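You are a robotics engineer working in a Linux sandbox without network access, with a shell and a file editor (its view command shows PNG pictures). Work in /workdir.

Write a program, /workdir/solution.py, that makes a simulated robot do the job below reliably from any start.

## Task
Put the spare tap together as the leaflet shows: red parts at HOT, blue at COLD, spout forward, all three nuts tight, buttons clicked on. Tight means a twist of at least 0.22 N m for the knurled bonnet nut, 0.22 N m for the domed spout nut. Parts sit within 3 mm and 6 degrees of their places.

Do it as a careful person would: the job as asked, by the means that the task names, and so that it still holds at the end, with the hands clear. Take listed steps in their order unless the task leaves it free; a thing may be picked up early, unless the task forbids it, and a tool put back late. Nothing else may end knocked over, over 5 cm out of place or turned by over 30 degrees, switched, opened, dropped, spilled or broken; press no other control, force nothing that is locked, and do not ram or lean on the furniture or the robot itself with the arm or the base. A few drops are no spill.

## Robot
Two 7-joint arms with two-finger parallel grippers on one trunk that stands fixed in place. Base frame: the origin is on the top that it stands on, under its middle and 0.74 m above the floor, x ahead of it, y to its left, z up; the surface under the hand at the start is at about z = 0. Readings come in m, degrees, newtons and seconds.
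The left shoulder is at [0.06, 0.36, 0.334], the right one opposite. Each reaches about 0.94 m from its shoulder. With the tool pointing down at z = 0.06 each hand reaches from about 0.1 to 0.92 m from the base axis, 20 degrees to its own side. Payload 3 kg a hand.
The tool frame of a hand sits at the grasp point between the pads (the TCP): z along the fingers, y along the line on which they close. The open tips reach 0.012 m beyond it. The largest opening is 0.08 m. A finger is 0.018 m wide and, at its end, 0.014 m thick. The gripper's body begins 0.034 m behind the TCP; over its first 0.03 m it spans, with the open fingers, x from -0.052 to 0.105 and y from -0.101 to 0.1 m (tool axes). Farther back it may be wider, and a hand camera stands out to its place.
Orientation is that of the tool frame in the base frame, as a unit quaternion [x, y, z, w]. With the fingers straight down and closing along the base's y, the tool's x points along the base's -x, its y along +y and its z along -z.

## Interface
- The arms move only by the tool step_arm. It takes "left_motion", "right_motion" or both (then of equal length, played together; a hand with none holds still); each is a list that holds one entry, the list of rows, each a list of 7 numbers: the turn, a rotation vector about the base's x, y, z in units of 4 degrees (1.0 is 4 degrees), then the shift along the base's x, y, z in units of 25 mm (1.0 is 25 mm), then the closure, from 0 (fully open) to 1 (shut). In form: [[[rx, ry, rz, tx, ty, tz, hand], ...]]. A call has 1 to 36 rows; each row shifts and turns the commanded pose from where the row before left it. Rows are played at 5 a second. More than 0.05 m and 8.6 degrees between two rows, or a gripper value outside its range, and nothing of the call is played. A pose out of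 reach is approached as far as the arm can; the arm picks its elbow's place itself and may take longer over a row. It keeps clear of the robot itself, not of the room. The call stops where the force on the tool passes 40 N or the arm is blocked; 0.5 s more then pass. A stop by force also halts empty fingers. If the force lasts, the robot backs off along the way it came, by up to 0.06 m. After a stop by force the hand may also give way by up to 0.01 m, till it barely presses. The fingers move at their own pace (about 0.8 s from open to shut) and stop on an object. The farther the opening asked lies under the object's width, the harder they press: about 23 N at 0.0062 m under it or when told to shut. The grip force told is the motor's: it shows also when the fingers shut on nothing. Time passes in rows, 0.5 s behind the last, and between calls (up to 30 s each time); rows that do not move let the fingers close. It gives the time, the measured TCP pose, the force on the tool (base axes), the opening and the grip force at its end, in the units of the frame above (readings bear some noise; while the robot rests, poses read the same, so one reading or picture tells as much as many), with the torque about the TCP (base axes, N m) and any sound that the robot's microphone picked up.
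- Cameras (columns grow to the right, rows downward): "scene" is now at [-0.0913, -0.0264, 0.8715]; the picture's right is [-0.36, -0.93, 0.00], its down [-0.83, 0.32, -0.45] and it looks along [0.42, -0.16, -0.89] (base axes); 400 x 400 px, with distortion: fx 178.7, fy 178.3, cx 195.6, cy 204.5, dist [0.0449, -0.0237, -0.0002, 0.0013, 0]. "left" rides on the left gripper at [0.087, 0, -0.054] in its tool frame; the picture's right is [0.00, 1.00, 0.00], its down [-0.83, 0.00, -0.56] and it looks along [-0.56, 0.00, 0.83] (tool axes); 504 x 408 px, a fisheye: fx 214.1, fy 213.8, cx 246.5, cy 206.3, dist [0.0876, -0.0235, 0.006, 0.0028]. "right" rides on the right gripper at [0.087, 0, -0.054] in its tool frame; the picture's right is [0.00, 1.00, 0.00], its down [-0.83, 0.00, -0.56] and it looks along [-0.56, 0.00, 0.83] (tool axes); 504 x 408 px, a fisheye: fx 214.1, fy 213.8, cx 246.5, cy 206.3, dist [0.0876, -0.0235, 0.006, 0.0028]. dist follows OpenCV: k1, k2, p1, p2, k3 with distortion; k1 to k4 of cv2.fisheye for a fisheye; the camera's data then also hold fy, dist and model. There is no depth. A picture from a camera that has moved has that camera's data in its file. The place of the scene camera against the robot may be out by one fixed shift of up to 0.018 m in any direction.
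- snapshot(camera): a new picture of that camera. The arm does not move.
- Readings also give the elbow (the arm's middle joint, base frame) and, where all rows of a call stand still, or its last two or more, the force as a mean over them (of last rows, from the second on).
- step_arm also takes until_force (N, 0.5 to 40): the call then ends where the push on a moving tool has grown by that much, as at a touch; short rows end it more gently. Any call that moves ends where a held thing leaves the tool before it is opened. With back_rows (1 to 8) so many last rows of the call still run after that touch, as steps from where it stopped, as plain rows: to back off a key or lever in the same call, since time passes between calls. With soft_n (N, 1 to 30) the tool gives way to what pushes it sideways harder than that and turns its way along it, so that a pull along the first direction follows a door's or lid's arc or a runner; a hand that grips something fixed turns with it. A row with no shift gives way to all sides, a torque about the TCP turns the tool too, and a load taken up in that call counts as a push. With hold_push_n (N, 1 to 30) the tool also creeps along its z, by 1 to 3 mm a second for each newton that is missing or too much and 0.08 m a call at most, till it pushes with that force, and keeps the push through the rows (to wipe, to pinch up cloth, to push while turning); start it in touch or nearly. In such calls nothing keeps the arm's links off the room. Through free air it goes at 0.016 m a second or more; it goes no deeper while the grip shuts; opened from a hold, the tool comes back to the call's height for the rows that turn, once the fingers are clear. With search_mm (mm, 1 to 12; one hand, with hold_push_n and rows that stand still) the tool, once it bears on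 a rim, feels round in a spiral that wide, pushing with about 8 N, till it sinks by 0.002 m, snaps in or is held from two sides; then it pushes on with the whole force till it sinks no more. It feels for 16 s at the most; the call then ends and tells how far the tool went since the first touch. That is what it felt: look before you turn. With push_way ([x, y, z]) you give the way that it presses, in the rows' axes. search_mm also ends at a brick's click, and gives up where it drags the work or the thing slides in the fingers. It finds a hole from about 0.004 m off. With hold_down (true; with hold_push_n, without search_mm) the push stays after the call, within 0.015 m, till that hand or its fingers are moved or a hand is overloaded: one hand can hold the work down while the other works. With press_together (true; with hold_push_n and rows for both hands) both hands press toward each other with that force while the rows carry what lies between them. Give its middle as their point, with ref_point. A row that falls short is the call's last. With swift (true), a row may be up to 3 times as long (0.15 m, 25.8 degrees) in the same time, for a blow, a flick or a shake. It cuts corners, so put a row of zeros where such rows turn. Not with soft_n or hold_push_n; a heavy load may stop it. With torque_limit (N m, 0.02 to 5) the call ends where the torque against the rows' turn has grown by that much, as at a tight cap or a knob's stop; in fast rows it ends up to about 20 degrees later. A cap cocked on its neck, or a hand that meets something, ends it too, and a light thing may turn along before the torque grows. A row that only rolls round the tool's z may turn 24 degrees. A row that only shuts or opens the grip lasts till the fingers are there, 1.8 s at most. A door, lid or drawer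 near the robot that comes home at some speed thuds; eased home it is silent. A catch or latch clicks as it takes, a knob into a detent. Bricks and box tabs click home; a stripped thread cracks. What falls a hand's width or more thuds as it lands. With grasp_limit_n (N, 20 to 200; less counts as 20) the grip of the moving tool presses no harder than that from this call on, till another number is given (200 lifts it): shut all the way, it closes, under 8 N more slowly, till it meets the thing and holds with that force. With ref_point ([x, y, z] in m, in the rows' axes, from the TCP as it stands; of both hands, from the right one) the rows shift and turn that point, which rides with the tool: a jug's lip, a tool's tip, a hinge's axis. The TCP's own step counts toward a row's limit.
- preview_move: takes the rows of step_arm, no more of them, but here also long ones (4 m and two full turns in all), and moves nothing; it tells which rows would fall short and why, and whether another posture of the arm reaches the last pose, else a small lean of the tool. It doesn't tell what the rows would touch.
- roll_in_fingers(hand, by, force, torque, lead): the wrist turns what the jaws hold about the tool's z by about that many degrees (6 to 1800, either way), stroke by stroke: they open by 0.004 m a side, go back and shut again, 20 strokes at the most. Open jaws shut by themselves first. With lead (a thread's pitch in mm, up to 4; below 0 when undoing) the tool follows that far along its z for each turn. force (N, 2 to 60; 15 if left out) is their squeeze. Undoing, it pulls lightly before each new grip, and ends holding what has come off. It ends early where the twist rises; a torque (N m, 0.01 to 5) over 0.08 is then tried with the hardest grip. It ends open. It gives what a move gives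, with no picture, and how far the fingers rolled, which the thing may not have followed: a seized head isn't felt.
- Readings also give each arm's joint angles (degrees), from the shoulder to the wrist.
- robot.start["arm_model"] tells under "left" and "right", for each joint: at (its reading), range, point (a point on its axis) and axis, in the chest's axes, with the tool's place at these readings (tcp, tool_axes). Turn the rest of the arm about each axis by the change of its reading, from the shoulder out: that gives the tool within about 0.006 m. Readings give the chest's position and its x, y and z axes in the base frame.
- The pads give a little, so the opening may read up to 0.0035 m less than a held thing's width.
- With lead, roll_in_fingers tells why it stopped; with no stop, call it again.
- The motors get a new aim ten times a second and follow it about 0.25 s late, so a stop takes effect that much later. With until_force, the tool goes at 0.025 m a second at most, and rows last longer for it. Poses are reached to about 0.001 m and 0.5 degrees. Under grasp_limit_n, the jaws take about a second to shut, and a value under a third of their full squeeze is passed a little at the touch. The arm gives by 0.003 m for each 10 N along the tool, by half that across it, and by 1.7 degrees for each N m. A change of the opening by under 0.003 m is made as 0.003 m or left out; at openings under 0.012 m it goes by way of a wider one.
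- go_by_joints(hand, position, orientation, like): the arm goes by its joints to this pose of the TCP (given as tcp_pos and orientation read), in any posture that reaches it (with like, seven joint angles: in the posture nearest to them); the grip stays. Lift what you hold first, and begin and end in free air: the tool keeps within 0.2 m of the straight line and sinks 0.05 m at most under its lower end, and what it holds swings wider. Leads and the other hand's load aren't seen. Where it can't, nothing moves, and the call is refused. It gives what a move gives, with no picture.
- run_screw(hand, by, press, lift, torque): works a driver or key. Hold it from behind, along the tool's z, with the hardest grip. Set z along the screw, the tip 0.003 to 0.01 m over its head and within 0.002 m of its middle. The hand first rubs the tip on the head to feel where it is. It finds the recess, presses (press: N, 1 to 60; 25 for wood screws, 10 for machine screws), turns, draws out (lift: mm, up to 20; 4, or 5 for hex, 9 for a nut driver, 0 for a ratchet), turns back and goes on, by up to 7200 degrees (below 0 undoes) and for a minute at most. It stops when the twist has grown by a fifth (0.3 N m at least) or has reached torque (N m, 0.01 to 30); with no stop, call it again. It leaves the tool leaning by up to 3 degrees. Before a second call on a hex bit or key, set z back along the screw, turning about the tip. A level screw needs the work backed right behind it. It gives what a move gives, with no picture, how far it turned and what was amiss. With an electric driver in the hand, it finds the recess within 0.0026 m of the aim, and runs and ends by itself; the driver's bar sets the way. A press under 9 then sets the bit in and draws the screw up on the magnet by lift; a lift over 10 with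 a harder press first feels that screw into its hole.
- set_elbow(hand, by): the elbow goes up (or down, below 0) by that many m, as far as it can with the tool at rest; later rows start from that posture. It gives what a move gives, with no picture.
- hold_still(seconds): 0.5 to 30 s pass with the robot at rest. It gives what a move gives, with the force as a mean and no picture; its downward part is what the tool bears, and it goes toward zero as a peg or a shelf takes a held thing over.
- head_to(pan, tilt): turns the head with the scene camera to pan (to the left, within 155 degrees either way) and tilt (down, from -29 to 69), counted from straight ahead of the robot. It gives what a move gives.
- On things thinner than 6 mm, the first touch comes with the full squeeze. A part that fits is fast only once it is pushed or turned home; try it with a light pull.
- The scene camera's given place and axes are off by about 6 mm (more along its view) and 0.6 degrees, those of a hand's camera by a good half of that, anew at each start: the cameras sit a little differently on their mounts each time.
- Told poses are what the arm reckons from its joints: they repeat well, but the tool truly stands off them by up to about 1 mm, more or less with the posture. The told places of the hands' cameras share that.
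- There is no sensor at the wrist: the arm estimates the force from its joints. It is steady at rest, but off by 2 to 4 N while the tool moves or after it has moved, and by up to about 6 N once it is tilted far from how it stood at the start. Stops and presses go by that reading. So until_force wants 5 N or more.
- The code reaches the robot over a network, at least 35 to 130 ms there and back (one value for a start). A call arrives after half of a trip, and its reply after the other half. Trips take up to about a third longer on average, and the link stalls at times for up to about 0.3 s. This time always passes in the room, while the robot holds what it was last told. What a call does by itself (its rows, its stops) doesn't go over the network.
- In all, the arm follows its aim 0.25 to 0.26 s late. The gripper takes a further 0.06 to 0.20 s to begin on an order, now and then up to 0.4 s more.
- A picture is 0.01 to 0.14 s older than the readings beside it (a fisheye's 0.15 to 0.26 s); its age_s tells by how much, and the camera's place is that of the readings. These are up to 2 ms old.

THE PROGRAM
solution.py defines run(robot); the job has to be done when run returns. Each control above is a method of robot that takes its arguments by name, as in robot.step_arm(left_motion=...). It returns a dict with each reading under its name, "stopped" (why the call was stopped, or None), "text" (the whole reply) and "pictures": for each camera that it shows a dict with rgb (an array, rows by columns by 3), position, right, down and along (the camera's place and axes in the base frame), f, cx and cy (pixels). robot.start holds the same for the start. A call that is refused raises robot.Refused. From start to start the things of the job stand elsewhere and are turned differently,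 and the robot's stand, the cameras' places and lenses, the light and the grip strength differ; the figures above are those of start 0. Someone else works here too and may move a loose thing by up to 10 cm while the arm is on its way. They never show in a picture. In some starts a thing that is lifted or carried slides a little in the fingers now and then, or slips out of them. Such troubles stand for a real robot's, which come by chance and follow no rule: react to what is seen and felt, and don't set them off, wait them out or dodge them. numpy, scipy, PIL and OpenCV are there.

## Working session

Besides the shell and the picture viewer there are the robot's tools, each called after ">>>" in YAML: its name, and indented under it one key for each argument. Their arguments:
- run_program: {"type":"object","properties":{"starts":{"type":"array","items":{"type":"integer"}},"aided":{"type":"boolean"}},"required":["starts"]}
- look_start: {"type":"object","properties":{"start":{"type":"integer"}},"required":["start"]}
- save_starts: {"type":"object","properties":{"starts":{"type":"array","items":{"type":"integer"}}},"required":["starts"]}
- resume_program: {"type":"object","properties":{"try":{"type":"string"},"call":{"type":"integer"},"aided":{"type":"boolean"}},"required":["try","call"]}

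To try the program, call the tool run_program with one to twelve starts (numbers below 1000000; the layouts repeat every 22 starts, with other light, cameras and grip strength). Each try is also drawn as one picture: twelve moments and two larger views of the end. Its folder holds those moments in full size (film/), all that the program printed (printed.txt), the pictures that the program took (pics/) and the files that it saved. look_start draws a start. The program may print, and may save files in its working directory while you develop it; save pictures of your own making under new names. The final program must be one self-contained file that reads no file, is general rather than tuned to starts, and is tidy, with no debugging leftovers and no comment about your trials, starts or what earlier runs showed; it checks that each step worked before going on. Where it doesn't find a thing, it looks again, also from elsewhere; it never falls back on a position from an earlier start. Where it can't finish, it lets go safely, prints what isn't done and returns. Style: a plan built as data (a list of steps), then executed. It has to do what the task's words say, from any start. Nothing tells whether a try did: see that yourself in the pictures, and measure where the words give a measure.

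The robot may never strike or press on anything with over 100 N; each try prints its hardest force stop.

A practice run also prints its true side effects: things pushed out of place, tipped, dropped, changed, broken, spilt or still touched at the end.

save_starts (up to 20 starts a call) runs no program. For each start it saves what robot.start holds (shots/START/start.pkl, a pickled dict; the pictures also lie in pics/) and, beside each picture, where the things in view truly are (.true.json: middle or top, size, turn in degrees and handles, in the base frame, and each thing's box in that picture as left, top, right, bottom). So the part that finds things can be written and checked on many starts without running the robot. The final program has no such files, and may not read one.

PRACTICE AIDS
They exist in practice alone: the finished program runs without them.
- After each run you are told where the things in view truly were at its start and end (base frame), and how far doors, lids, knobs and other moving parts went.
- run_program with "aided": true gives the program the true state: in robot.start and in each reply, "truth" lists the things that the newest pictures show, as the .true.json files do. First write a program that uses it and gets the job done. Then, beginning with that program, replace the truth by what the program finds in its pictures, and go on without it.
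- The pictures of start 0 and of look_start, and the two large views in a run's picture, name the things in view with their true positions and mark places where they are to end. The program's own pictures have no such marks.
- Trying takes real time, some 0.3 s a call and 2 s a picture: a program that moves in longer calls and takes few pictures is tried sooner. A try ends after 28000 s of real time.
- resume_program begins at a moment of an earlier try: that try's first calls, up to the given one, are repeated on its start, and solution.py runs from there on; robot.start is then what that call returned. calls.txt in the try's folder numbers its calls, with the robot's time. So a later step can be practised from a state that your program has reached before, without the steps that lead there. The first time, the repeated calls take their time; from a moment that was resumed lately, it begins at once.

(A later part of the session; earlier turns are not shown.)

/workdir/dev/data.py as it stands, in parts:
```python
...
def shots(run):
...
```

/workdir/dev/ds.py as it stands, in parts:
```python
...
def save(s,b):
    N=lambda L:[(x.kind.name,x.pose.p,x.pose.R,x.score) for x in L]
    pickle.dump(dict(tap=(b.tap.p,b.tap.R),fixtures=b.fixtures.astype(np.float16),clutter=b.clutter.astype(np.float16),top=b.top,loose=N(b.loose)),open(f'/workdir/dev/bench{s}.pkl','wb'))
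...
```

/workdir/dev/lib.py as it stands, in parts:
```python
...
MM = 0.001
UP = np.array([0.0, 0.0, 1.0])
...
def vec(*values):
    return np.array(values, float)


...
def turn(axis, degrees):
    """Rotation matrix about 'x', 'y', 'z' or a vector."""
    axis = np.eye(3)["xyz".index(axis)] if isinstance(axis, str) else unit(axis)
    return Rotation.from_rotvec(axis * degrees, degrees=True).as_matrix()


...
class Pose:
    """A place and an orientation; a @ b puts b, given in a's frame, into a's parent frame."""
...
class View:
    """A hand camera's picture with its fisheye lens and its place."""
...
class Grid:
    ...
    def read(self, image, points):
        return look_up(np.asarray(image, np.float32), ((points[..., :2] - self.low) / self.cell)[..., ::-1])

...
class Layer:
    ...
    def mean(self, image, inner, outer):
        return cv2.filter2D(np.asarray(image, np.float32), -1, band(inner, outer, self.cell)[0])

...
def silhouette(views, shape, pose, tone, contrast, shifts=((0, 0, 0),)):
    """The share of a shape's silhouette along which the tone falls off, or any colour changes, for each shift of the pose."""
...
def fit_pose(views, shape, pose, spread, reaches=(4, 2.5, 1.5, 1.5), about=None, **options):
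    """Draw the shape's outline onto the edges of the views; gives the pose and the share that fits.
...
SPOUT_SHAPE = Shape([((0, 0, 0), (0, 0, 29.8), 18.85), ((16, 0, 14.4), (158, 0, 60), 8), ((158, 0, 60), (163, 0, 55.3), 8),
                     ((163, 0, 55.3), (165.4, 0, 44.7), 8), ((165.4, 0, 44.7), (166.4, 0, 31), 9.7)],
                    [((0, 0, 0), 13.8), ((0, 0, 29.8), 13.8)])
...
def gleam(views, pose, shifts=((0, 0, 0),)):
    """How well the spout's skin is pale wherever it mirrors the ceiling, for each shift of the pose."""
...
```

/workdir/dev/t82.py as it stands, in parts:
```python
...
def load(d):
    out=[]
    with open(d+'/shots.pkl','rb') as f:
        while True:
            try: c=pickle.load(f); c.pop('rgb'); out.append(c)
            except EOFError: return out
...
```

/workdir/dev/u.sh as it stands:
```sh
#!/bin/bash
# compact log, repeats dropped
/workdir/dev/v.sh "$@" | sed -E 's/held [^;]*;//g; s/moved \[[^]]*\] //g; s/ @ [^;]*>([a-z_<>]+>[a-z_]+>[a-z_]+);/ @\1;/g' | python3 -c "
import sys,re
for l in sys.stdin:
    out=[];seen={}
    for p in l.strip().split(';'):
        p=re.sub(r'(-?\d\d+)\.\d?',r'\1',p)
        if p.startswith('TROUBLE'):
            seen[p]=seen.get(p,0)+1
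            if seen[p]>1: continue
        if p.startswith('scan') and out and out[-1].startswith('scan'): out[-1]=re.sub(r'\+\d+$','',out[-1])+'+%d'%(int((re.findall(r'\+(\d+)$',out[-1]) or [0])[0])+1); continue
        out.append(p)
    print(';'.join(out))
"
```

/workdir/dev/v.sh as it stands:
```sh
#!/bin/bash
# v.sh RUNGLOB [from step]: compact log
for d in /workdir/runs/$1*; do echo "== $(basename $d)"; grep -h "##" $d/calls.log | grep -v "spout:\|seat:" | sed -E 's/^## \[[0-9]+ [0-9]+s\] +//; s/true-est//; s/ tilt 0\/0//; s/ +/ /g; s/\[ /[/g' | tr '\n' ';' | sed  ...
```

```bash
cd /workdir; for s in 121 123 126; do dev/u.sh 061_start$s 12 2>&1 | cut -c1-600; done; grep -h "blocked" runs/061_start121/printed.txt | cut -c1-400 | head
```

```text
== 061_start121
12 spout on the post;close spout [297 -60] right lean11 0.67 [-1.3 1. 0.5] tilt 11/11 yaw 91/90;foot 0.0 [-2.2 -1.3 -2.3];
13 spout facing forward;spout z58 [-0.7 0.2 -1. ] tilt 2/1 yaw -125/235;swing 38;spout z58 [-0.6 -0.4 -0.4] tilt 3/3 yaw -89/-88;
14 bearing ring on the post;close bearing ring [363 -512] right lean22 0.81 [-1.1 -0.8 0. ];c10 ;port [0.9 0.6];foot 1.3 [-1.1 -1. 4.7] ;done [-0.7 -0.4 1. ] tilt 3/0;
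15 domed nut on the post;close domed nut [425 12] right lean0 0.84 [0.4 -0.1 -0. ];port [0.5 -0.3];foot 0.0 [-0.8 -1.8 -0.5] ;turned 1106;done [-0.3 0.5 0. ];
16 spout facing forward;spout z59 [0.4 -2.6 1.1] tilt 0/3 yaw -91/268;end;

== 061_start123
12 spout on the post;close spout [245 -321] right lean39 0.65 [-1.4 -0.5 -0.7] tilt 13/11 yaw -9.0/-9;c25 unsuited;scan [312 -570 25];set aside spout [235 -571 2.8];close spout [235 -571] right lean11 0.69 [0.1 -1.9 1.1] tilt 11/11 yaw 90/91;foot -1.5 [0.8 1.9 -0.5];
13 spout facing forward;spout z58 [-0.7 1.6 -1.4] tilt 3/2 yaw -90/-89;
14 bearing ring on the post;close bearing ring [139 -39] right lean15 0.92 [0.5 -0.5 0. ];port [1.3 0.6];foot 0.6 [-1.1 1.2 3.4] ;done [-1. -1.1 1. ] tilt 3/0;
15 domed nut on the post;close domed nut [505 98 ] right lean1 0.87 [0.1 -0.6 -0. ];port [-0.4 -0.6];TROUBLE the domed nut on the post does not go in @ carry_out>lower;set aside domed nut [360 20 0.];
15 domed nut on the post;close domed nut [360 20] right lean0 0.84 [0.8 0.5 -0. ];port [0.3 -0.3];foot 0.8 [0.2 0.4 1.2] ;turned 1701;done [0. -0.2 0. ];
16 spout facing forward;spout z58 [0.4 3.3 1.9] tilt 0/2 yaw -92/-89;end;

== 061_start126
12 spout on the post;close spout [323 -380] right lean5 0.58 [-0.5 1.5 0.1] tilt 14/14 yaw 131/132;c9 unsuited;scan [328 -588 20];set aside spout [250 -587 1.2];close spout [250 -587 ] right lean10 0.84 [0.6 -1.7 1.7] tilt 11/10 yaw 90/90;TROUBLE the right arm was stopped: stopped in row 4 (right hand): the  th @take>move>follow;scan [328 -584 57];traced spout [250 -585 38] [(1.1, array([329, -583, 19]), False)] truly [(array([336, -583, 24]), 11)] ;
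12 spout on the post;close spout [250 -582] right lean11 0.84 [0.3 -0.4 1.3] tilt 11/10 yaw 90/90;foot 0.0 [0.3 1.5 -1.1];
13 spout facing forward;spout z57 [-1.4 -0.2 -0.9] tilt 3/2 yaw -87/-87;
14 bearing ring on the post;close bearing ring [341 -508] right lean0 0.95 [0.1 0.2 0. ];port [0.5 0.6];foot 0.4 [12 15 3.5] ;done [-0.8 -0.6 1. ] tilt 3/0;
15 domed nut on the post;close domed nut [510 167] right lean0 0.71 [0.2 -0.9 -0. ];port [-0.7 -0.3];foot 0.7 [-0.7 0.1 1.6] ;turned 1111;done [0.4 0.3 0. ];
16 spout facing forward;spout z57 [-0.2 3.3 2.8] tilt 0/2 yaw -92/-90;end;

Trouble: the right arm was stopped: stopped in row 6 (right hand): the arm was blocked (hand on something outside); the commanded pose is now the measured one.
```

```bash
cd /workdir; sed -n 24,34p dev/log.py; grep -n "spout" runs/061_start125/calls.log | tail -32 | cut -c1-260
```

```text
def say(*a, quiet=True):
    if not quiet: print(f'[{SPY.n} {SPY.t:.0f}s]', *a, flush=True)
    print(f'## [{SPY.n} {SPY.t:.0f}s]', *a, file=SPY.f, flush=True)
KEY = dict(zip(KINDS + (SPOUT,), ['rubber valve seat', 'red cart', 'blue cart', 'bonnet', 'acrylic knob', 'red index', 'blue index', 'diverter', 'bearing ring', 'domed', 'swivel spout']))
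MID = dict(zip(KINDS + (SPOUT,), [vec(0, 0, z * MM) for z in (6, 30, 30, 8, 16, 5, 5, 17, 4, 13)] + [vec(.08, 0, .036)]))
def err(kind, pose):
    c = pose @ MID[kind]; T = [t for t in SPY.truth if KEY[kind] in t['name']]
    if not T: return 'no truth'
    t = min(T, key=lambda t: length(t['centre'] - c))
    return f"true-est {(t['centre'] - c) * 1000} tilt {t['tilt']}/{angle_between(pose.R[:, 2], UP):.0f}" + (f" yaw {t['yaw']}/{bearing(pose.R[:, 0]) + 90:.0f}" if kind is SPOUT else '')
def hook(cls, name, after=None, before=None):
961:927 1323 sight_fitted_spout r 22 rz-87 dz29.1 c0.00  [ 301.  -159.1  171.4] F [-0.1  2.8 -3.3] Tz0.13 op80.0 gf0  
962:928 1324 sight_fitted_spout r 1 rz0 dz0.0 c0.00  [ 301.  -159.   171.4] F [ 0.1  2.8 -3.4] Tz0.13 op80.0 gf0  
964:## [929 1324s]   spout z56.8 true-est [-2.7 -9.9 13.3] tilt 4/3 yaw -89.0/263
969:935 1334 sight_fitted_spout r 10 rz7 dz-40.0 c0.00  [267.9 -43.8 142.8] F [ 0.2  1.1 -1.2] Tz0.18 op80.0 gf0  
970:936 1335 sight_fitted_spout r 1 rz0 dz0.0 c0.00  [267.9 -43.9 142.8] F [ 0.1  1.3 -1.3] Tz0.17 op80.0 gf0  
972:939 1340 sight_fitted_spout r 22 rz-87 dz29.1 c0.00  [ 299.9 -164.5  171.4] F [-1.3  3.5 -2.6] Tz0.10 op80.0 gf0  
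973:940 1341 sight_fitted_spout r 1 rz0 dz0.0 c0.00  [ 299.9 -164.5  171.4] F [-1.5  3.3 -2.7] Tz0.11 op80.0 gf0  
975:## [941 1341s]   spout z55.0 true-est [-3.5 -8.7 13.8] tilt 5/3 yaw -89.0/263
980:## [945 1349s] TROUBLE the spout does not come to its place @ _run_code>carry_out>swivel
985:## [950 1360s] STEP 13 spout facing forward
986:952 1368 sight_fitted_spout r 33 rz120 dz-215.6 c0.00  [316.8 -16.6 144.6] F [ 0.5  1.6 -4. ] Tz0.45 op80.0 gf0  
989:955 1370 sight_fitted_spout r 1 rz0 dz0.0 c0.00  [317.3 -17.1 144.5] F [ 1.2  1.  -2.4] Tz0.34 op80.0 gf0  
991:958 1374 sight_fitted_spout r 13 rz28 dz27.7 c0.00  [ 301.4 -164.8  172.3] F [-0.1 -0.1 -4. ] Tz0.18 op80.0 gf0  
992:959 1374 sight_fitted_spout r 1 rz0 dz0.0 c0.00  [ 301.4 -164.7  172.3] F [-0.2  0.1 -3.9] Tz0.18 op80.0 gf0  
994:## [960 1374s]   spout z54.7 true-est [-5.4 19.  13.8] tilt 5/3 yaw -90.0/-77
999:966 1386 sight_fitted_spout r 11 rz-11 dz-39.4 c0.00  [271.2 -68.  144. ] F [ 0.3  1.9 -2.2] Tz-0.18 op80.0 gf0  
1001:968 1388 sight_fitted_spout r 1 rz0 dz0.0 c0.00  [271.8 -68.2 143.3] F [-1.   1.  -2.1] Tz-0.16 op80.0 gf0  
1003:971 1394 sight_fitted_spout r 22 rz-87 dz29.0 c0.00  [ 303.1 -189.8  171.6] F [ 0.3  1.4 -3.7] Tz0.09 op80.0 gf0  
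1004:972 1394 sight_fitted_spout r 1 rz0 dz0.0 c0.00  [ 303.1 -189.8  171.5] F [ 0.2  1.2 -3.7] Tz0.09 op80.0 gf0  
1006:## [973 1394s] TROUBLE the spout does not show on its post @ carry_out>swivel>sight_fitted_spout
1012:## [979 1405s] STEP 13 spout facing forward
1013:981 1412 sight_fitted_spout r 33 rz119 dz-217.3 c0.00  [319.7 -40.7 143.2] F [-0.7  1.9 -1.2] Tz0.50 op80.0 gf0  
1015:983 1414 sight_fitted_spout r 1 rz0 dz0.0 c0.00  [319.8 -40.9 143.3] F [-1.   2.  -1.5] Tz0.45 op80.0 gf0  
1017:986 1418 sight_fitted_spout r 14 rz28 dz29.0 c0.00  [ 303.2 -189.1  172.6] F [-0.6  1.9 -2.6] Tz0.18 op80.0 gf0  
1018:987 1418 sight_fitted_spout r 1 rz0 dz0.0 c0.00  [ 303.2 -189.1  172.6] F [-0.5  2.1 -2.6] Tz0.17 op80.0 gf0  
1020:## [988 1418s]   spout z54.9 true-est [-4.4  5.8 13.5] tilt 5/4 yaw -90.0/-86
1146:## [1103 1578s] STEP 16 spout facing forward
1147:1105 1581 sight_fitted_spout r 12 rz9 dz-19.8 c0.00  [273.6 -40.4 142.9] F [-1.2  0.7  0. ] Tz0.23 op79.6 gf0  
1148:1106 1582 sight_fitted_spout r 1 rz0 dz0.0 c0.00  [273.6 -40.6 142.9] F [-1.3  0.5  0. ] Tz0.24 op79.6 gf0  
1150:1109 1586 sight_fitted_spout r 18 rz-58 dz29.1 c0.00  [ 301.4 -177.9  172.9] F [ 0.1  2.5 -1.6] Tz0.34 op79.6 gf0  
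1152:1111 1588 sight_fitted_spout r 1 rz0 dz0.0 c0.00  [ 301.4 -177.8  172.8] F [-0.1  2.5 -1.6] Tz0.21 op79.6 gf0  
1154:## [1112 1588s]   spout z57.0 true-est [-1.2  0.7 -0.9] tilt 0/1 yaw -92.0/268
```

```bash
cd /workdir; cat > dev/t90.py <<'E'
import re,glob,sys
for d in sorted(glob.glob('/workdir/runs/0[456]*_start*')):
    try: L=open(d+'/calls.log').read().split('\n')
    except: continue
    out=[];step=None;tap=None
    for l in L:
        if not l.startswith('##'): continue
        m=re.search(r'STEP (\d+)',l)
        if m: step=int(m[1])
        m=re.search(r'tap \[([^]]*)\] (\S+)',l)
        if m and tap is None: tap=m[2]
        m=re.search(r'spout z(\S+) true-est \[([^]]*)\] tilt (\S+) yaw (\S+)/(\S+)',l)
        if m:
            e=[float(x) for x in m[2].split()]
            out.append('%d:%d/%d y%+.1f z%+.1f'%(step,float(m[4]),(float(m[5])+180)%360-180,e[1],e[2]))
        m=re.search(r'swing (\S+)',l)
        if m: out.append('sw%.0f'%float(m[1]))
    if out: print(d.split('/')[-1],tap,' '.join(out[-5:]))
E
python dev/t90.py; cat dev/t82load.py; grep -n "def peek" -A28 src/i_scout.py
```

```text
042_start0 -0.05 13:-90/-90 y+0.1 z-1.0
042_start14 -0.12 13:-120/-120 y-0.1 z-1.1 sw30 13:-90/-90 y+1.0 z-0.3
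042_start17 -0.01 13:-91/-91 y-0.0 z-1.2
042_start18 0.01 13:-90/-90 y+1.0 z-0.7
042_start2 0.05 13:-91/-89 y+1.0 z-0.9
042_start9 0.16 13:-132/-133 y-0.3 z-1.8 sw43 13:-90/-90 y-1.1 z-0.2
043_start8 -0.1 13:-88/-87 y+1.7 z-2.1 16:-90/-90 y-0.5 z+0.4
046_start1 0.04 13:-88/-87 y+1.7 z-1.5 16:-90/-87 y+3.0 z+2.1
046_start10 0.02 13:-88/-86 y+1.7 z-1.9 16:-90/-90 y-0.8 z+0.1
046_start11 0.14 sw38 13:-89/-89 y+0.5 z-1.5 sw2 13:-87/-87 y+0.4 z-0.8 16:-89/-87 y+2.3 z+1.6
046_start2 0.03 13:-87/-87 y+0.5 z-1.5 16:-89/-90 y-1.1 z+0.9
046_start7 0.13 13:-88/-87 y+2.0 z-2.0 16:-91/-87 y+3.6 z+2.0
048_start25 -0.05 13:-87/-87 y+0.2 z-1.4 16:-89/-91 y-2.1 z+0.3
048_start26 0.16 13:-88/-87 y+1.5 z-0.8 16:-90/-87 y+3.3 z+2.8
048_start37 -0.05 13:-87/-87 y+0.6 z-1.0
050_start27 0.03 13:-87/-86 y+1.0 z-1.4 16:-90/-87 y+3.8 z+1.9
050_start34 -0.05 13:-89/-88 y+0.3 z-0.9 16:-91/-92 y-3.0 z+2.1
050_start38 0.09 13:-88/-89 y-0.8 z-2.5 sw2 13:-88/-87 y+0.3 z-1.9 16:-90/-88 y+2.8 z+2.9
050_start39 -0.11 13:-87/-87 y-0.1 z-2.5 16:-89/-88 y+2.4 z+0.9
050_start41 -0.06 13:-88/-89 y-0.7 z-1.5 sw2 13:-87/-87 y+0.4 z-0.6 16:-89/-88 y+1.4 z+2.7
051_start67 -0.06 13:-88/-87 y+1.2 z-2.1 16:-90/-91 y-0.7 z-0.2
051_start72 0.01 13:-87/-87 y+0.4 z-1.1 16:-89/-87 y+2.4 z+1.9
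051_start76 -0.01 13:-89/-88 y+0.6 z-1.6 16:-92/-92 y-1.5 z+1.1
051_start77 0.08 13:-127/-127 y-0.6 z-0.3 sw40 13:-89/-88 y+0.1 z-0.6 16:-90/-89 y+2.1 z+1.6
051_start81 0.11 13:-89/-88 y-0.2 z-1.4 16:-91/-88 y+2.9 z+2.2
053_start79 None 13:-88/-87 y+0.2 z-2.3 16:-90/-88 y+3.2 z+1.1
055_start88 0.01 13:-89/-87 y+2.2 z-2.9 16:-90/-91 y-0.7 z-0.1
055_start90 -0.02 13:-89/-90 y-1.5 z-2.1 sw2 13:-87/-87 y+0.1 z-0.6 16:-89/-87 y+2.3 z+3.4
055_start91 0.03 13:-87/-87 y+0.5 z-0.7 16:-90/-87 y+3.7 z+2.6
055_start92 0.01 13:-88/-87 y+1.6 z-2.3 16:-91/-88 y+3.0 z+1.9
055_start95 -0.09 13:-87/-87 y+0.5 z-0.7 16:-89/-90 y-1.9 z+1.7
055_start96 0.12 13:-88/-87 y+1.3 z-2.7 16:-90/-88 y+3.8 z+1.0
056_start102 -0.11 13:-118/-117 y+0.4 z-2.6 sw30 13:-89/-88 y+1.4 z-2.6 16:-92/-92 y-0.2 z-0.1
056_start97 0.11 13:-126/-125 y+0.2 z-1.5 sw38 13:-90/-89 y+0.4 z-0.8 16:-92/-93 y-2.4 z+1.5
056_start98 -0.1 13:-89/-89 y+2.0 z-2.0 16:-92/-92 y-0.5 z-0.3
056_start99 0.1 13:-126/-127 y-1.4 z-2.4 sw40 13:-88/-87 y+0.6 z-1.3 16:-91/-88 y+3.0 z+1.8
059_start111 0.06 13:-89/-87 y+1.0 z-2.6 16:-91/-91 y-0.9 z+0.2
059_start115 -0.1 13:-89/-89 y+0.1 z-1.3 sw2 13:-88/-88 y+0.4 z-0.9 16:-91/-88 y+3.4 z+3.6
059_start122 -0.03 13:-89/-87 y+2.9 z-2.9 16:-92/-92 y-0.6 z-0.0
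059_start127 -0.07 13:-88/-88 y-0.2 z-1.9 16:-90/-88 y+2.0 z+1.2
059_start129 -0.13 13:-88/-87 y+2.1 z-2.4 16:-91/-91 y-0.7 z+0.5
060_start116 None 13:-90/-89 y+2.4 z-3.1
061_start121 -0.02 13:-125/-125 y+0.2 z-1.0 sw38 13:-89/-88 y-0.4 z-0.4 16:-91/-92 y-2.6 z+1.1
061_start123 0.04 13:-90/-89 y+1.6 z-1.4 16:-92/-89 y+3.3 z+1.9
061_start125 -0.19 sw10 13:-90/-77 y+19.0 z+13.8 sw-10 13:-90/-86 y+5.8 z+13.5 16:-92/-92 y+0.7 z-0.9
061_start126 -0.04 13:-87/-87 y-0.2 z-0.9 16:-92/-90 y+3.3 z+2.8
061_start128 0.13 13:-87/-85 y+1.3 z-2.8 sw-2 13:-88/-87 y+0.4 z-2.1 16:-90/-90 y-1.4 z+0.3
061_start138 0.05 13:-88/-88 y+0.5 z-0.4 16:-90/-88 y+2.4 z+2.7
import pickle,glob,numpy as np,re
def load(d):
    out=[]
    with open(d+'/shots.pkl','rb') as f:
        while True:
            try: c=pickle.load(f); c.pop('rgb'); out.append(c)
            except EOFError: return out
153:    def peek(self, point, heading, aside=0.07, height=0.24):
154-        """A picture of this point from the side that the heading names; or None."""
155-        if self.worker.clock > PATIENCE:
156-            raise Trouble("the job has taken too long")
157-        place = point * (1, 1, 0) + turn("z", heading) @ vec(aside, 0, height)
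158-        relief = self.bench.relief()
159-        poses = [camera_at(place, pointing_down(yaw, pitch)) for yaw in range(0, 360, 30) for pitch in (10, 25, 40)]
160-        harmless = [pose for pose in poses
161-                    if pose.p[2] > 0.07 or self.bench.clutter[TABLE.cells(pose @ finger_points(FULL_OPENING))].mean() < 0.1]
162-
163-        def poor_sight(pose):
164-            sight, fingers = point - place, pose @ finger_points(FULL_OPENING) - place
165-            past_a_finger = angle_between(fingers[(unit(fingers) @ sight).argmax()], sight)
166-            return angle_between((pose @ CAMERA_MOUNT).R[:, 2], sight) + 35 * ramp(past_a_finger, 14, 4)
167-        for arm in (self.worker, self.helper):
168-            if arm.held:
169-                continue
170-            arm.closure = 0.0
171-            poses = [pose for pose in harmless if arm.reaches(pose) and self.is_clear(arm, [pose], relief, 0.01)
172-                     and length(arm.wrist(pose) - self.other(arm).shoulder) > 0.25]
173-            poses.sort(key=lambda pose: poor_sight(pose) + 0.15 * abs(arm.twist(pose) - arm.twist(arm.pose)))
174-            if any(self.try_go(arm, pose, relief) for pose in poses[:3]):
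175-                return arm.look()
176-        return None
177-
178-    def scan(self, point, first_heading=0):
179-        """Pictures of this point from three sides; the parts that they show are noted."""
180-        views = [view for k in range(3) for view in [self.peek(point, first_heading + 120 * k)] if view]
181-        self.bench.inspected.append(point)
```

```bash
cd /workdir; cat dev/show.py; sed -n 44,52p dev/log.py; grep -n "class View" -A62 src/b_view.py; grep -n "def silhouette" -A32 src/*.py | cut -d- -f3-; grep -n "def fit_pose" -A62 src/b_wfit.py
```

```text
import pickle,cv2,numpy as np,sys,glob
from PIL import Image
d=glob.glob('/workdir/runs/'+sys.argv[1]+'*')[0]; want=[int(x) for x in sys.argv[2:]]; ims=[]
with open(d+'/shots.pkl','rb') as f:
    while True:
        try: c=pickle.load(f)
        except EOFError: break
        if c['n'] in want: ims.append(cv2.imdecode(c['rgb'],1))
while len(ims)>1 and len(ims)%2: ims.append(ims[0]*0)
Image.fromarray(np.vstack([np.hstack(ims[i:i+2]) for i in range(0,len(ims),2)])).save('/tmp/a.png')
    setattr(cls, name, staticmethod(new) if static else new)
def _look(v, arm):
    c = dict(SPY.last); c['rgb'] = cv2.imencode('.png', c['rgb'])[1]
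    c.update(p=arm.pose.p, R=arm.pose.R, opening=arm.opening, cor=arm.correction, gain=arm.gain, side=arm.side, q=SPY.q[arm.side], tag=SPY.tag, n=SPY.n, truth=SPY.truth, step=getattr(SPY, 'step', None),
             held=arm.held and (arm.held.kind.name, arm.held.pose.p, arm.held.pose.R))
    with open('shots.pkl', 'ab') as f: pickle.dump(c, f)
    if arm.held and SPY.truth and SPY.tag != 'look_twice': say('   held', err(arm.held.kind, arm.pose @ arm.held.pose), 'op%.1f' % (arm.opening * 1000), quiet=True)
hook(Arm, 'look', _look)
def _survey(r, s):
49:class View:
50-    """A hand camera's picture with its fisheye lens and its place."""
51-
52-    def __init__(self, picture, tool_place, opening, correction, gain):
53-        axes = np.array([picture[k] for k in ("right", "down", "along")], float).T
54-        self.tool = Pose(tool_place, axes @ CAMERA_MOUNT.R.T)
55-        self.told = self.tool @ CAMERA_MOUNT
56-        self.focus = vec(picture["f"], picture["fy"])
57-        self.middle = vec(picture["cx"], picture["cy"])
58-        self.lens = np.append(np.array(picture["dist"], float)[::-1], 1.0)
59-        self.raw = cv2.GaussianBlur(np.asarray(picture["rgb"], np.float32), (0, 0), 0.6)
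60-        self.balance(gain)
61-        self.correct(correction)
62-        self._find_free_pixels(opening)
63-        self.in_sight = np.ones(TABLE.shape, bool)      # the cells that nothing is known to hide
64-
65-    def balance(self, gain):
66-        self.rgb = self.raw * np.asarray(gain, np.float32)
67-
68-    def correct(self, correction):
69-        """Apply the camera's offset from its told place, given in its own frame."""
70-        self.pose = self.told @ Pose(np.zeros(3)).nudged(correction)
71-
72-    def _pixels(self, q):
73-        radial = np.hypot(q[..., 0], q[..., 1]) + 1e-12
74-        theta = np.minimum(np.arctan2(radial, q[..., 2]), 1.5)
75-        scale = theta * np.polyval(self.lens, theta * theta) / radial
76-        return self.middle + self.focus * q[..., :2] * scale[..., None]
77-
78-    def project(self, points):
79-        return self._pixels(self.pose.local(points))
80-
81-    def _find_free_pixels(self, opening):
82-        """Free is 1 where the picture shows the room, 0 on the hand and outside the lens."""
83-        free = np.zeros(self.rgb.shape[:2], np.uint8)
84-        radius = self.focus[0] * FIELD_OF_VIEW * np.polyval(self.lens, FIELD_OF_VIEW ** 2)
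85-        cv2.circle(free, tuple(int(v) for v in self.middle), int(radius), 1, -1)
86-        free[:2] = free[-2:] = free[:, :2] = free[:, -2:] = 0
87-        self.free = free.astype(np.float32)
88-        boxes = hand_boxes(opening)
89-        self.blank(self.tool @ np.concatenate([box_points(*box, 3 * MM) for box in (*boxes[:2], *boxes[-6:])]))
90-
91-    def blank(self, points):
92-        """Ignore what lies behind these points."""
93-        cover = np.zeros(self.free.shape, np.uint8)
94-        u, v = np.rint(self.project(points)).astype(int).T
95-        inside = (u >= 0) & (u < cover.shape[1]) & (v >= 0) & (v < cover.shape[0])
96-        cover[v[inside], u[inside]] = 1
97-        self.free[cv2.erode(cv2.dilate(cover, disc(8)), disc(5)) > 0] = 0
98-
99-    def colours(self, points):
100-        """The colours at these points, and whether the picture shows them."""
101-        pixels = self.project(points)
102-        return look_up(self.rgb, pixels), look_up(self.free, pixels) > 0.99
103-
104-    def worth(self, points):
105-        """A weight that is high where the view is near and steep."""
106-        sight = self.pose.p - points
107-        return np.maximum(sight[..., 2], 0) ** 3 / np.square(sight).sum(-1) ** 2.5
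108-
109-    def shows(self, points):
110-        """Whether the picture shows what stands at these points, where on the table something may hide it."""
111-        return self.colours(points)[1] & (self.in_sight[TABLE.cells(points)] | (points[..., 2] > 0.05))
src/b_wfit.py:154:def silhouette(views, shape, pose, tone, contrast, shifts=((0, 0, 0),)):
    """The share of a shape's silhouette along which the tone falls off, or any colour changes, for each shift of the pose."""
    total, count = 0.0, 8.0
    for view in views:
        points, _, normals = drawn_outline(view, shape, pose, 2 * MM, False)
        pixels = view.project(pose @ points + np.asarray(shifts)[:, None])
        inside, outside = (look_up(view.rgb, pixels + side * normals) for side in (-1.5, 1.5))
        step = tone(inside) - tone(outside) if tone else np.sqrt(np.linalg.norm(inside - outside, axis=-1))
        shown = look_up(view.free, pixels + 1.5 * normals) > 0.99
        total = total + (shown * np.clip(step / contrast, -0.3, 1)).sum(1)
        count = count + shown.sum(1)
    return total / count


def robust_fit(misses, weights, spread, tolerance):
    """Parameters, each expected within its spread of zero, that make the misses small."""
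    spread = np.asarray(spread, float)
    x = np.zeros(len(spread))
    base = misses(x)
    slopes = np.stack([(misses(spread * unit_step * 0.01) - base) / 0.01 for unit_step in np.eye(len(spread))], 1)
    for _ in range(8):
        trust = weights / (1 + ((base + slopes @ x) / tolerance) ** 2) / tolerance ** 2
        x = -np.linalg.solve(slopes.T @ (slopes * trust[:, None]) + np.eye(len(x)), slopes.T @ (trust * base))
    return x * spread


def fit_pose(views, shape, pose, spread, reaches=(4, 2.5, 1.5, 1.5), about=None, **options):
    """Draw the shape's outline onto the edges of the views; gives the pose and the share that fits.

    The spread is along and about the axes of the frame named by about, else the base's at the shape's origin.
    """
    def changed(change):
        frame = about or Pose(pose.p)
180:def fit_pose(views, shape, pose, spread, reaches=(4, 2.5, 1.5, 1.5), about=None, **options):
181-    """Draw the shape's outline onto the edges of the views; gives the pose and the share that fits.
182-
183-    The spread is along and about the axes of the frame named by about, else the base's at the shape's origin.
184-    """
185-    def changed(change):
186-        frame = about or Pose(pose.p)
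187-        return frame @ Pose(np.zeros(3)).nudged(change) @ frame.inverse() @ pose
188-    for reach in reaches:
189-        edges = [find_edges(view, shape, pose, reach, **options) for view in views]
190-        weights = np.concatenate([e.weights for e in edges])
191-        if len(weights) < 12:
192-            return pose, 0.0
193-
194-        def misses(change):
195-            return np.concatenate([e.misses(changed(change)) for e in edges])
196-        change = robust_fit(misses, weights, spread, reach / 3)
197-        share = float(np.mean(weights * (np.abs(misses(change)) < 0.8)))
198-        pose = changed(change)
199-    return pose, share
200-
201-
```

```bash
cd /workdir; dev/build.sh dev/lib.py >/dev/null 2>&1; cat dev/build.sh; cat > dev/t91c.py <<'E'
# collect the pictures of the fitted spout
import pickle,glob
out=[]
for d in sorted(glob.glob('/workdir/runs/0[456]*_start*')):
    try: f=open(d+'/shots.pkl','rb')
    except: continue
    S=[]
    while True:
        try: c=pickle.load(f)
        except Exception: break
        if c['tag']=='sight_fitted_spout' and c['truth']: S.append(c)
    try: st=pickle.load(open(d+'/state13.pkl','rb'))
    except: continue
    if S: out.append((d.split('/')[-1],st['tap'],[x for x in st['fitted'] if x[0]=='spout'],S))
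pickle.dump(out,open('/tmp/fitted.pkl','wb'))
print(len(out),sum(len(o[3]) for o in out)); print(out[-1][3][0].keys())
E
python dev/t91c.py; cd dev; grep -n "sight_fitted_spout" ../runs/061_start123/calls.log | cut -c1-140; python - <<'E'
import pickle
o=pickle.load(open('/tmp/fitted.pkl','rb'))
for n,t,s,S in o:
    if n=='061_start123': print([(c['n'],c['step']) for c in S]); print([t for t in S[0]['truth'] if 'spout' in t['name']])
E
```

```text
#!/bin/bash
# usage: build.sh out extra...
cd /workdir; out=$1; shift; cat src/[a-y]_*.py "$@" > $out
48 276
dict_keys(['position', 'right', 'down', 'along', 'f', 'cx', 'cy', 'fy', 'dist', 'model', 'age_s', 'rgb', 'p', 'R', 'opening', 'cor', 'gain', 'side', 'q', 'tag', 'n', 'truth', 'step', 'held'])
863:816 1186 sight_fitted_spout r 14 rz-26 dz-8.9 c0.00  [321.8 -89.4 143.3] F [0.5 2.9 0.8] Tz-0.33 op80.0 gf0  
866:819 1189 sight_fitted_spout r 1 rz0 dz0.0 c0.00  [321.8 -89.4 143.3] F [0.6 2.8 0.9] Tz-0.33 op80.0 gf0  
868:822 1193 sight_fitted_spout r 18 rz-58 dz29.0 c0.00  [ 349.4 -226.6  172.7] F [ 0.7  2.5 -1.4] Tz-0.13 op80.0 gf0  
871:825 1196 sight_fitted_spout r 1 rz0 dz0.0 c0.00  [ 349.3 -226.6  172.6] F [ 0.7  2.6 -1.4] Tz-0.13 op80.0 gf0  
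1049:988 1455 sight_fitted_spout r 13 rz18 dz-19.8 c0.00  [321.1 -86.9 143.1] F [0.3 2.8 1.3] Tz-0.30 op79.6 gf0  
1050:989 1456 sight_fitted_spout r 1 rz0 dz0.0 c0.00  [321.1 -86.9 143.2] F [0.2 3.  1.2] Tz-0.31 op79.6 gf0  
1052:992 1460 sight_fitted_spout r 18 rz-58 dz29.1 c0.00  [ 349.  -224.   172.8] F [ 1.6  0.8 -1.6] Tz-0.13 op79.6 gf0  
1055:995 1463 sight_fitted_spout r 1 rz0 dz0.0 c0.00  [ 349.1 -224.   172.8] F [ 1.8  0.8 -1.6] Tz-0.13 op79.6 gf0  
[(820, 13), (826, 13), (990, 16), (996, 16)]
[{'name': 'swivel spout', 'centre': [0.359, -0.2, 0.091], 'size': [0.038, 0.198, 0.072], 'yaw': -90.0, 'tilt': 3, 'foot_top_z': [0.05, 0.131]}, {'name': 'domed spout nut', 'centre': [0.505, 0.097, 0.013], 'size': [0.038, 0.038, 0.026], 'yaw': 119.0, 'tilt': 0, 'foot_top_z': [0.0, 0.026]}]
```

```bash
cd /workdir/dev; python show.py 061_start123 820 826 990 996; python -c "
from PIL import Image
im=Image.open('/tmp/a.png'); im.resize((im.width*3//2,im.height*3//2),Image.LANCZOS).save('/tmp/a.png')"
```

```text
(no output)
```

View /tmp/a.png

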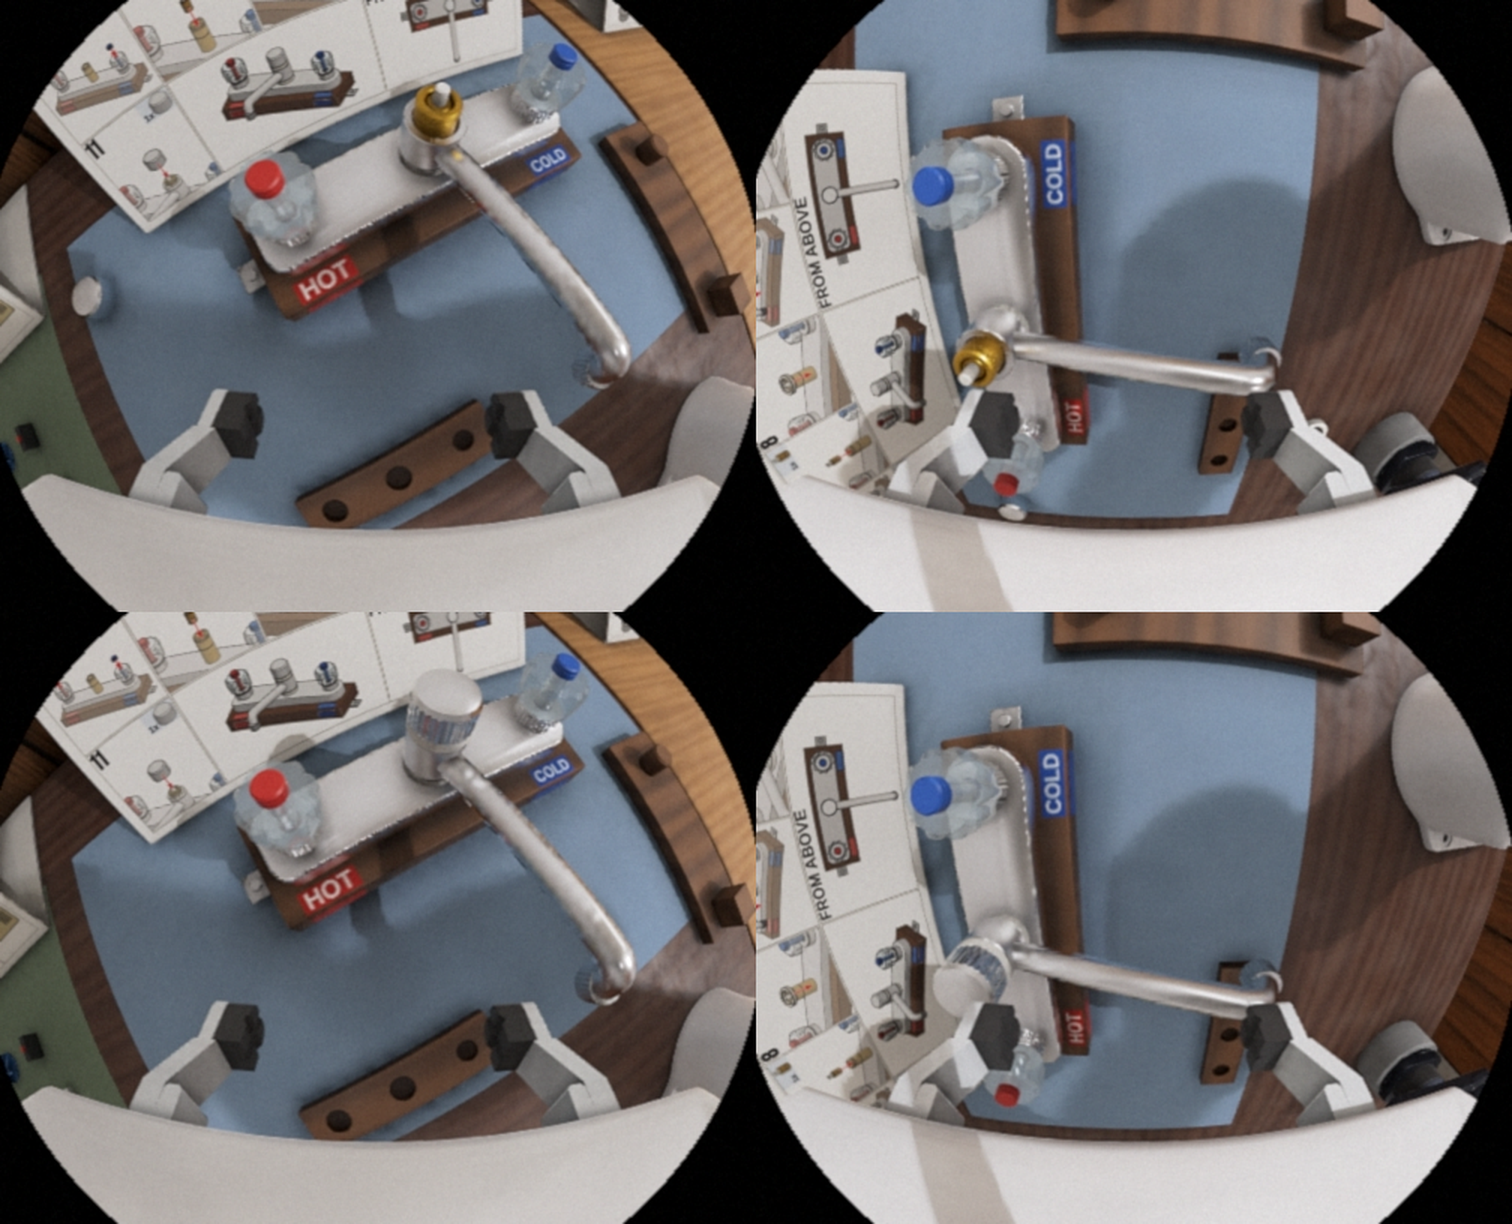

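```bash
cd /workdir/dev; export OMP_NUM_THREADS=1 OPENBLAS_NUM_THREADS=1; cat > t91.py <<'E'
from lib import *
import pickle,time,sys
o=pickle.load(open('/tmp/fitted.pkl','rb'))
def V(c):
    c=dict(c); c['rgb']=cv2.imdecode(c['rgb'],1)
    return View(c,c['p'],c['opening'],c['cor'],c['gain'])
def new(views,pose,spread=[0.0007, 0.0007, 0.003, 0.01, 0.03, 0.05],reaches=(2.5,1.5,1.5)):
    lifts=np.outer(np.arange(0,0.031,2*MM),UP)
    def best(poses,lifts):
        scores=np.array([silhouette(views,SPOUT_SHAPE,p,whiteness,0.25,lifts) for p in poses])
        i,j=np.unravel_index(scores.argmax(),scores.shape)
        return poses[i]+lifts[j],scores.max()
    p,s=best([pose@Pose(np.zeros(3),turn('z',yaw)@turn('y',sag)) for yaw in range(-60,61,2) for sag in (0,3)],lifts)
    p2,s2=best([p@Pose(np.zeros(3),turn('z',yaw)@turn('y',sag)) for yaw in np.arange(-2,2.1,.5) for sag in (-2,-1,0,1,2)],np.outer([-1,0,1],UP)*MM)
    p3,_=fit_pose(views,SPOUT_SHAPE,p,spread,reaches,about=p)
    p4,_=fit_pose(views,SPOUT_SHAPE,p2,spread,reaches,about=p2)
    return (p,p2,p3,p4),s,gleam(views,p)[0]
R=[]
for n,tap,sp,S in o:
    if not sp: continue
    home=Pose(sp[0][1]*(1,1,0)+UP*0.058,tap[1]@turn('z',180))
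    for a,b in zip(S[::2],S[1::2]):
        T=[t for t in a['truth']+b['truth'] if 'swivel spout' in t['name']]
        if not T or b['n']-a['n']>12: continue
        t=T[0]; t0=time.time()
        P,s,g=new([V(a),V(b)],home)
        E=[(t['centre']-p@vec(.08,0,.036))*1000 for p in P]
        R.append([a['step']]+[e[k] for e in E for k in (1,2)]+[s,g,P[2].p[2]*1000,t['centre'][2]*1000])
        if n=='061_start125': print(n,a['step'],np.round(R[-1],1),'%.1fs'%(time.time()-t0))
R=np.array(R); np.set_printoptions(precision=2,suppress=True,linewidth=150)
for st in (13,16):
    r=R[R[:,0]==st]; print(st,len(r)); print(' mean',r.mean(0)); print(' sd  ',r.std(0)); print(' min ',r.min(0)); print(' max ',r.max(0))
E
python t91.py
```

```text
061_start125 13 [ 1.30e+01  8.00e-01 -1.00e+00  1.00e-01 -2.00e+00  5.00e-01 -1.10e+00
 -1.00e-01 -2.00e+00  6.00e-01  7.00e-01  7.83e+01  1.11e+02] 0.9s
061_start125 13 [ 1.30e+01  8.00e-01 -1.80e+00  1.00e-01 -2.20e+00  6.00e-01 -2.50e+00
  6.00e-01 -2.50e+00  7.00e-01  7.00e-01  8.01e+01  1.10e+02] 0.9s
061_start125 13 [ 1.3e+01  8.0e-01 -1.8e+00  1.0e-01 -2.2e+00  2.0e-01 -1.8e+00  2.0e-01
 -1.8e+00  6.0e-01  8.0e-01  8.0e+01  1.1e+02] 0.9s
061_start125 13 [ 1.30e+01  8.00e-01 -1.80e+00  1.00e-01 -2.20e+00  0.00e+00 -1.40e+00
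  3.00e-01 -1.70e+00  6.00e-01  8.00e-01  7.95e+01  1.10e+02] 0.9s
061_start125 13 [ 1.30e+01  8.00e-01 -1.80e+00  1.00e-01 -2.20e+00  3.00e-01 -1.20e+00
  1.00e-01 -1.00e+00  6.00e-01  8.00e-01  7.92e+01  1.10e+02] 0.9s
061_start125 13 [ 13.    1.8  -1.8   1.1  -2.2   1.1  -1.7   1.1  -1.7   0.7   0.7  79.8
 110. ] 0.9s
061_start125 13 [ 13.    1.8  -1.8   0.4  -3.2   1.2  -1.3   0.5  -2.2   0.6   0.8  80.6
 110. ] 0.9s
061_start125 13 [ 13.    1.8  -1.8   1.1  -2.8   1.6  -1.4   0.9  -2.2   0.6   0.9  80.8
 110. ] 0.9s
061_start125 13 [ 13.    2.8  -2.8   2.1  -2.8   2.2  -2.    1.6  -2.7   0.5   0.8  80.6
 109. ] 0.9s
061_start125 13 [ 13.    1.   -0.8   1.   -1.2   1.2  -1.    1.2  -1.    0.6   0.8  78.8
 109. ] 0.9s
061_start125 13 [ 13.    1.   -2.8   0.3  -1.8   0.7  -2.3   0.7  -2.2   0.7   0.7  80.2
 109. ] 0.9s
061_start125 13 [ 13.    1.   -0.8   1.   -0.8   0.8  -0.7   0.8  -0.7   0.6   0.8  78.6
 109. ] 0.9s
061_start125 16 [16.   1.2 -2.   1.2 -2.4  0.9 -1.7  0.9 -1.4  0.4  0.8 58.7 94. ] 0.9s
13 74
 mean [13.    0.74 -2.68  0.42 -1.88  0.65 -2.06  0.41 -1.32  0.5   0.72 61.98 94.05]
 sd   [0.   1.   0.91 0.72 0.99 1.03 0.9  0.7  0.88 0.07 0.05 7.91 6.91]
 min  [13.   -1.75 -5.   -0.94 -5.19 -1.92 -4.61 -1.02 -3.28  0.38  0.61 56.69 91.  ]
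 max  [ 13.     2.99  -0.76   2.11  -0.19   2.76   0.18   1.65   1.14   0.69   0.86  80.79 111.  ]
16 64
 mean [16.    0.07 -1.75  0.44 -2.26  0.13 -1.1   0.45 -1.46  0.39  0.85 58.78 94.  ]
 sd   [0.   0.94 1.3  0.65 0.93 0.76 0.96 0.65 0.75 0.03 0.03 0.87 0.  ]
 min  [16.   -2.07 -4.   -1.36 -4.   -1.4  -2.85 -1.08 -3.49  0.3   0.77 57.03 94.  ]
 max  [16.    1.63  0.    1.83 -0.39  1.98  0.61  2.11  0.37  0.44  0.92 60.9  94.  ]
```

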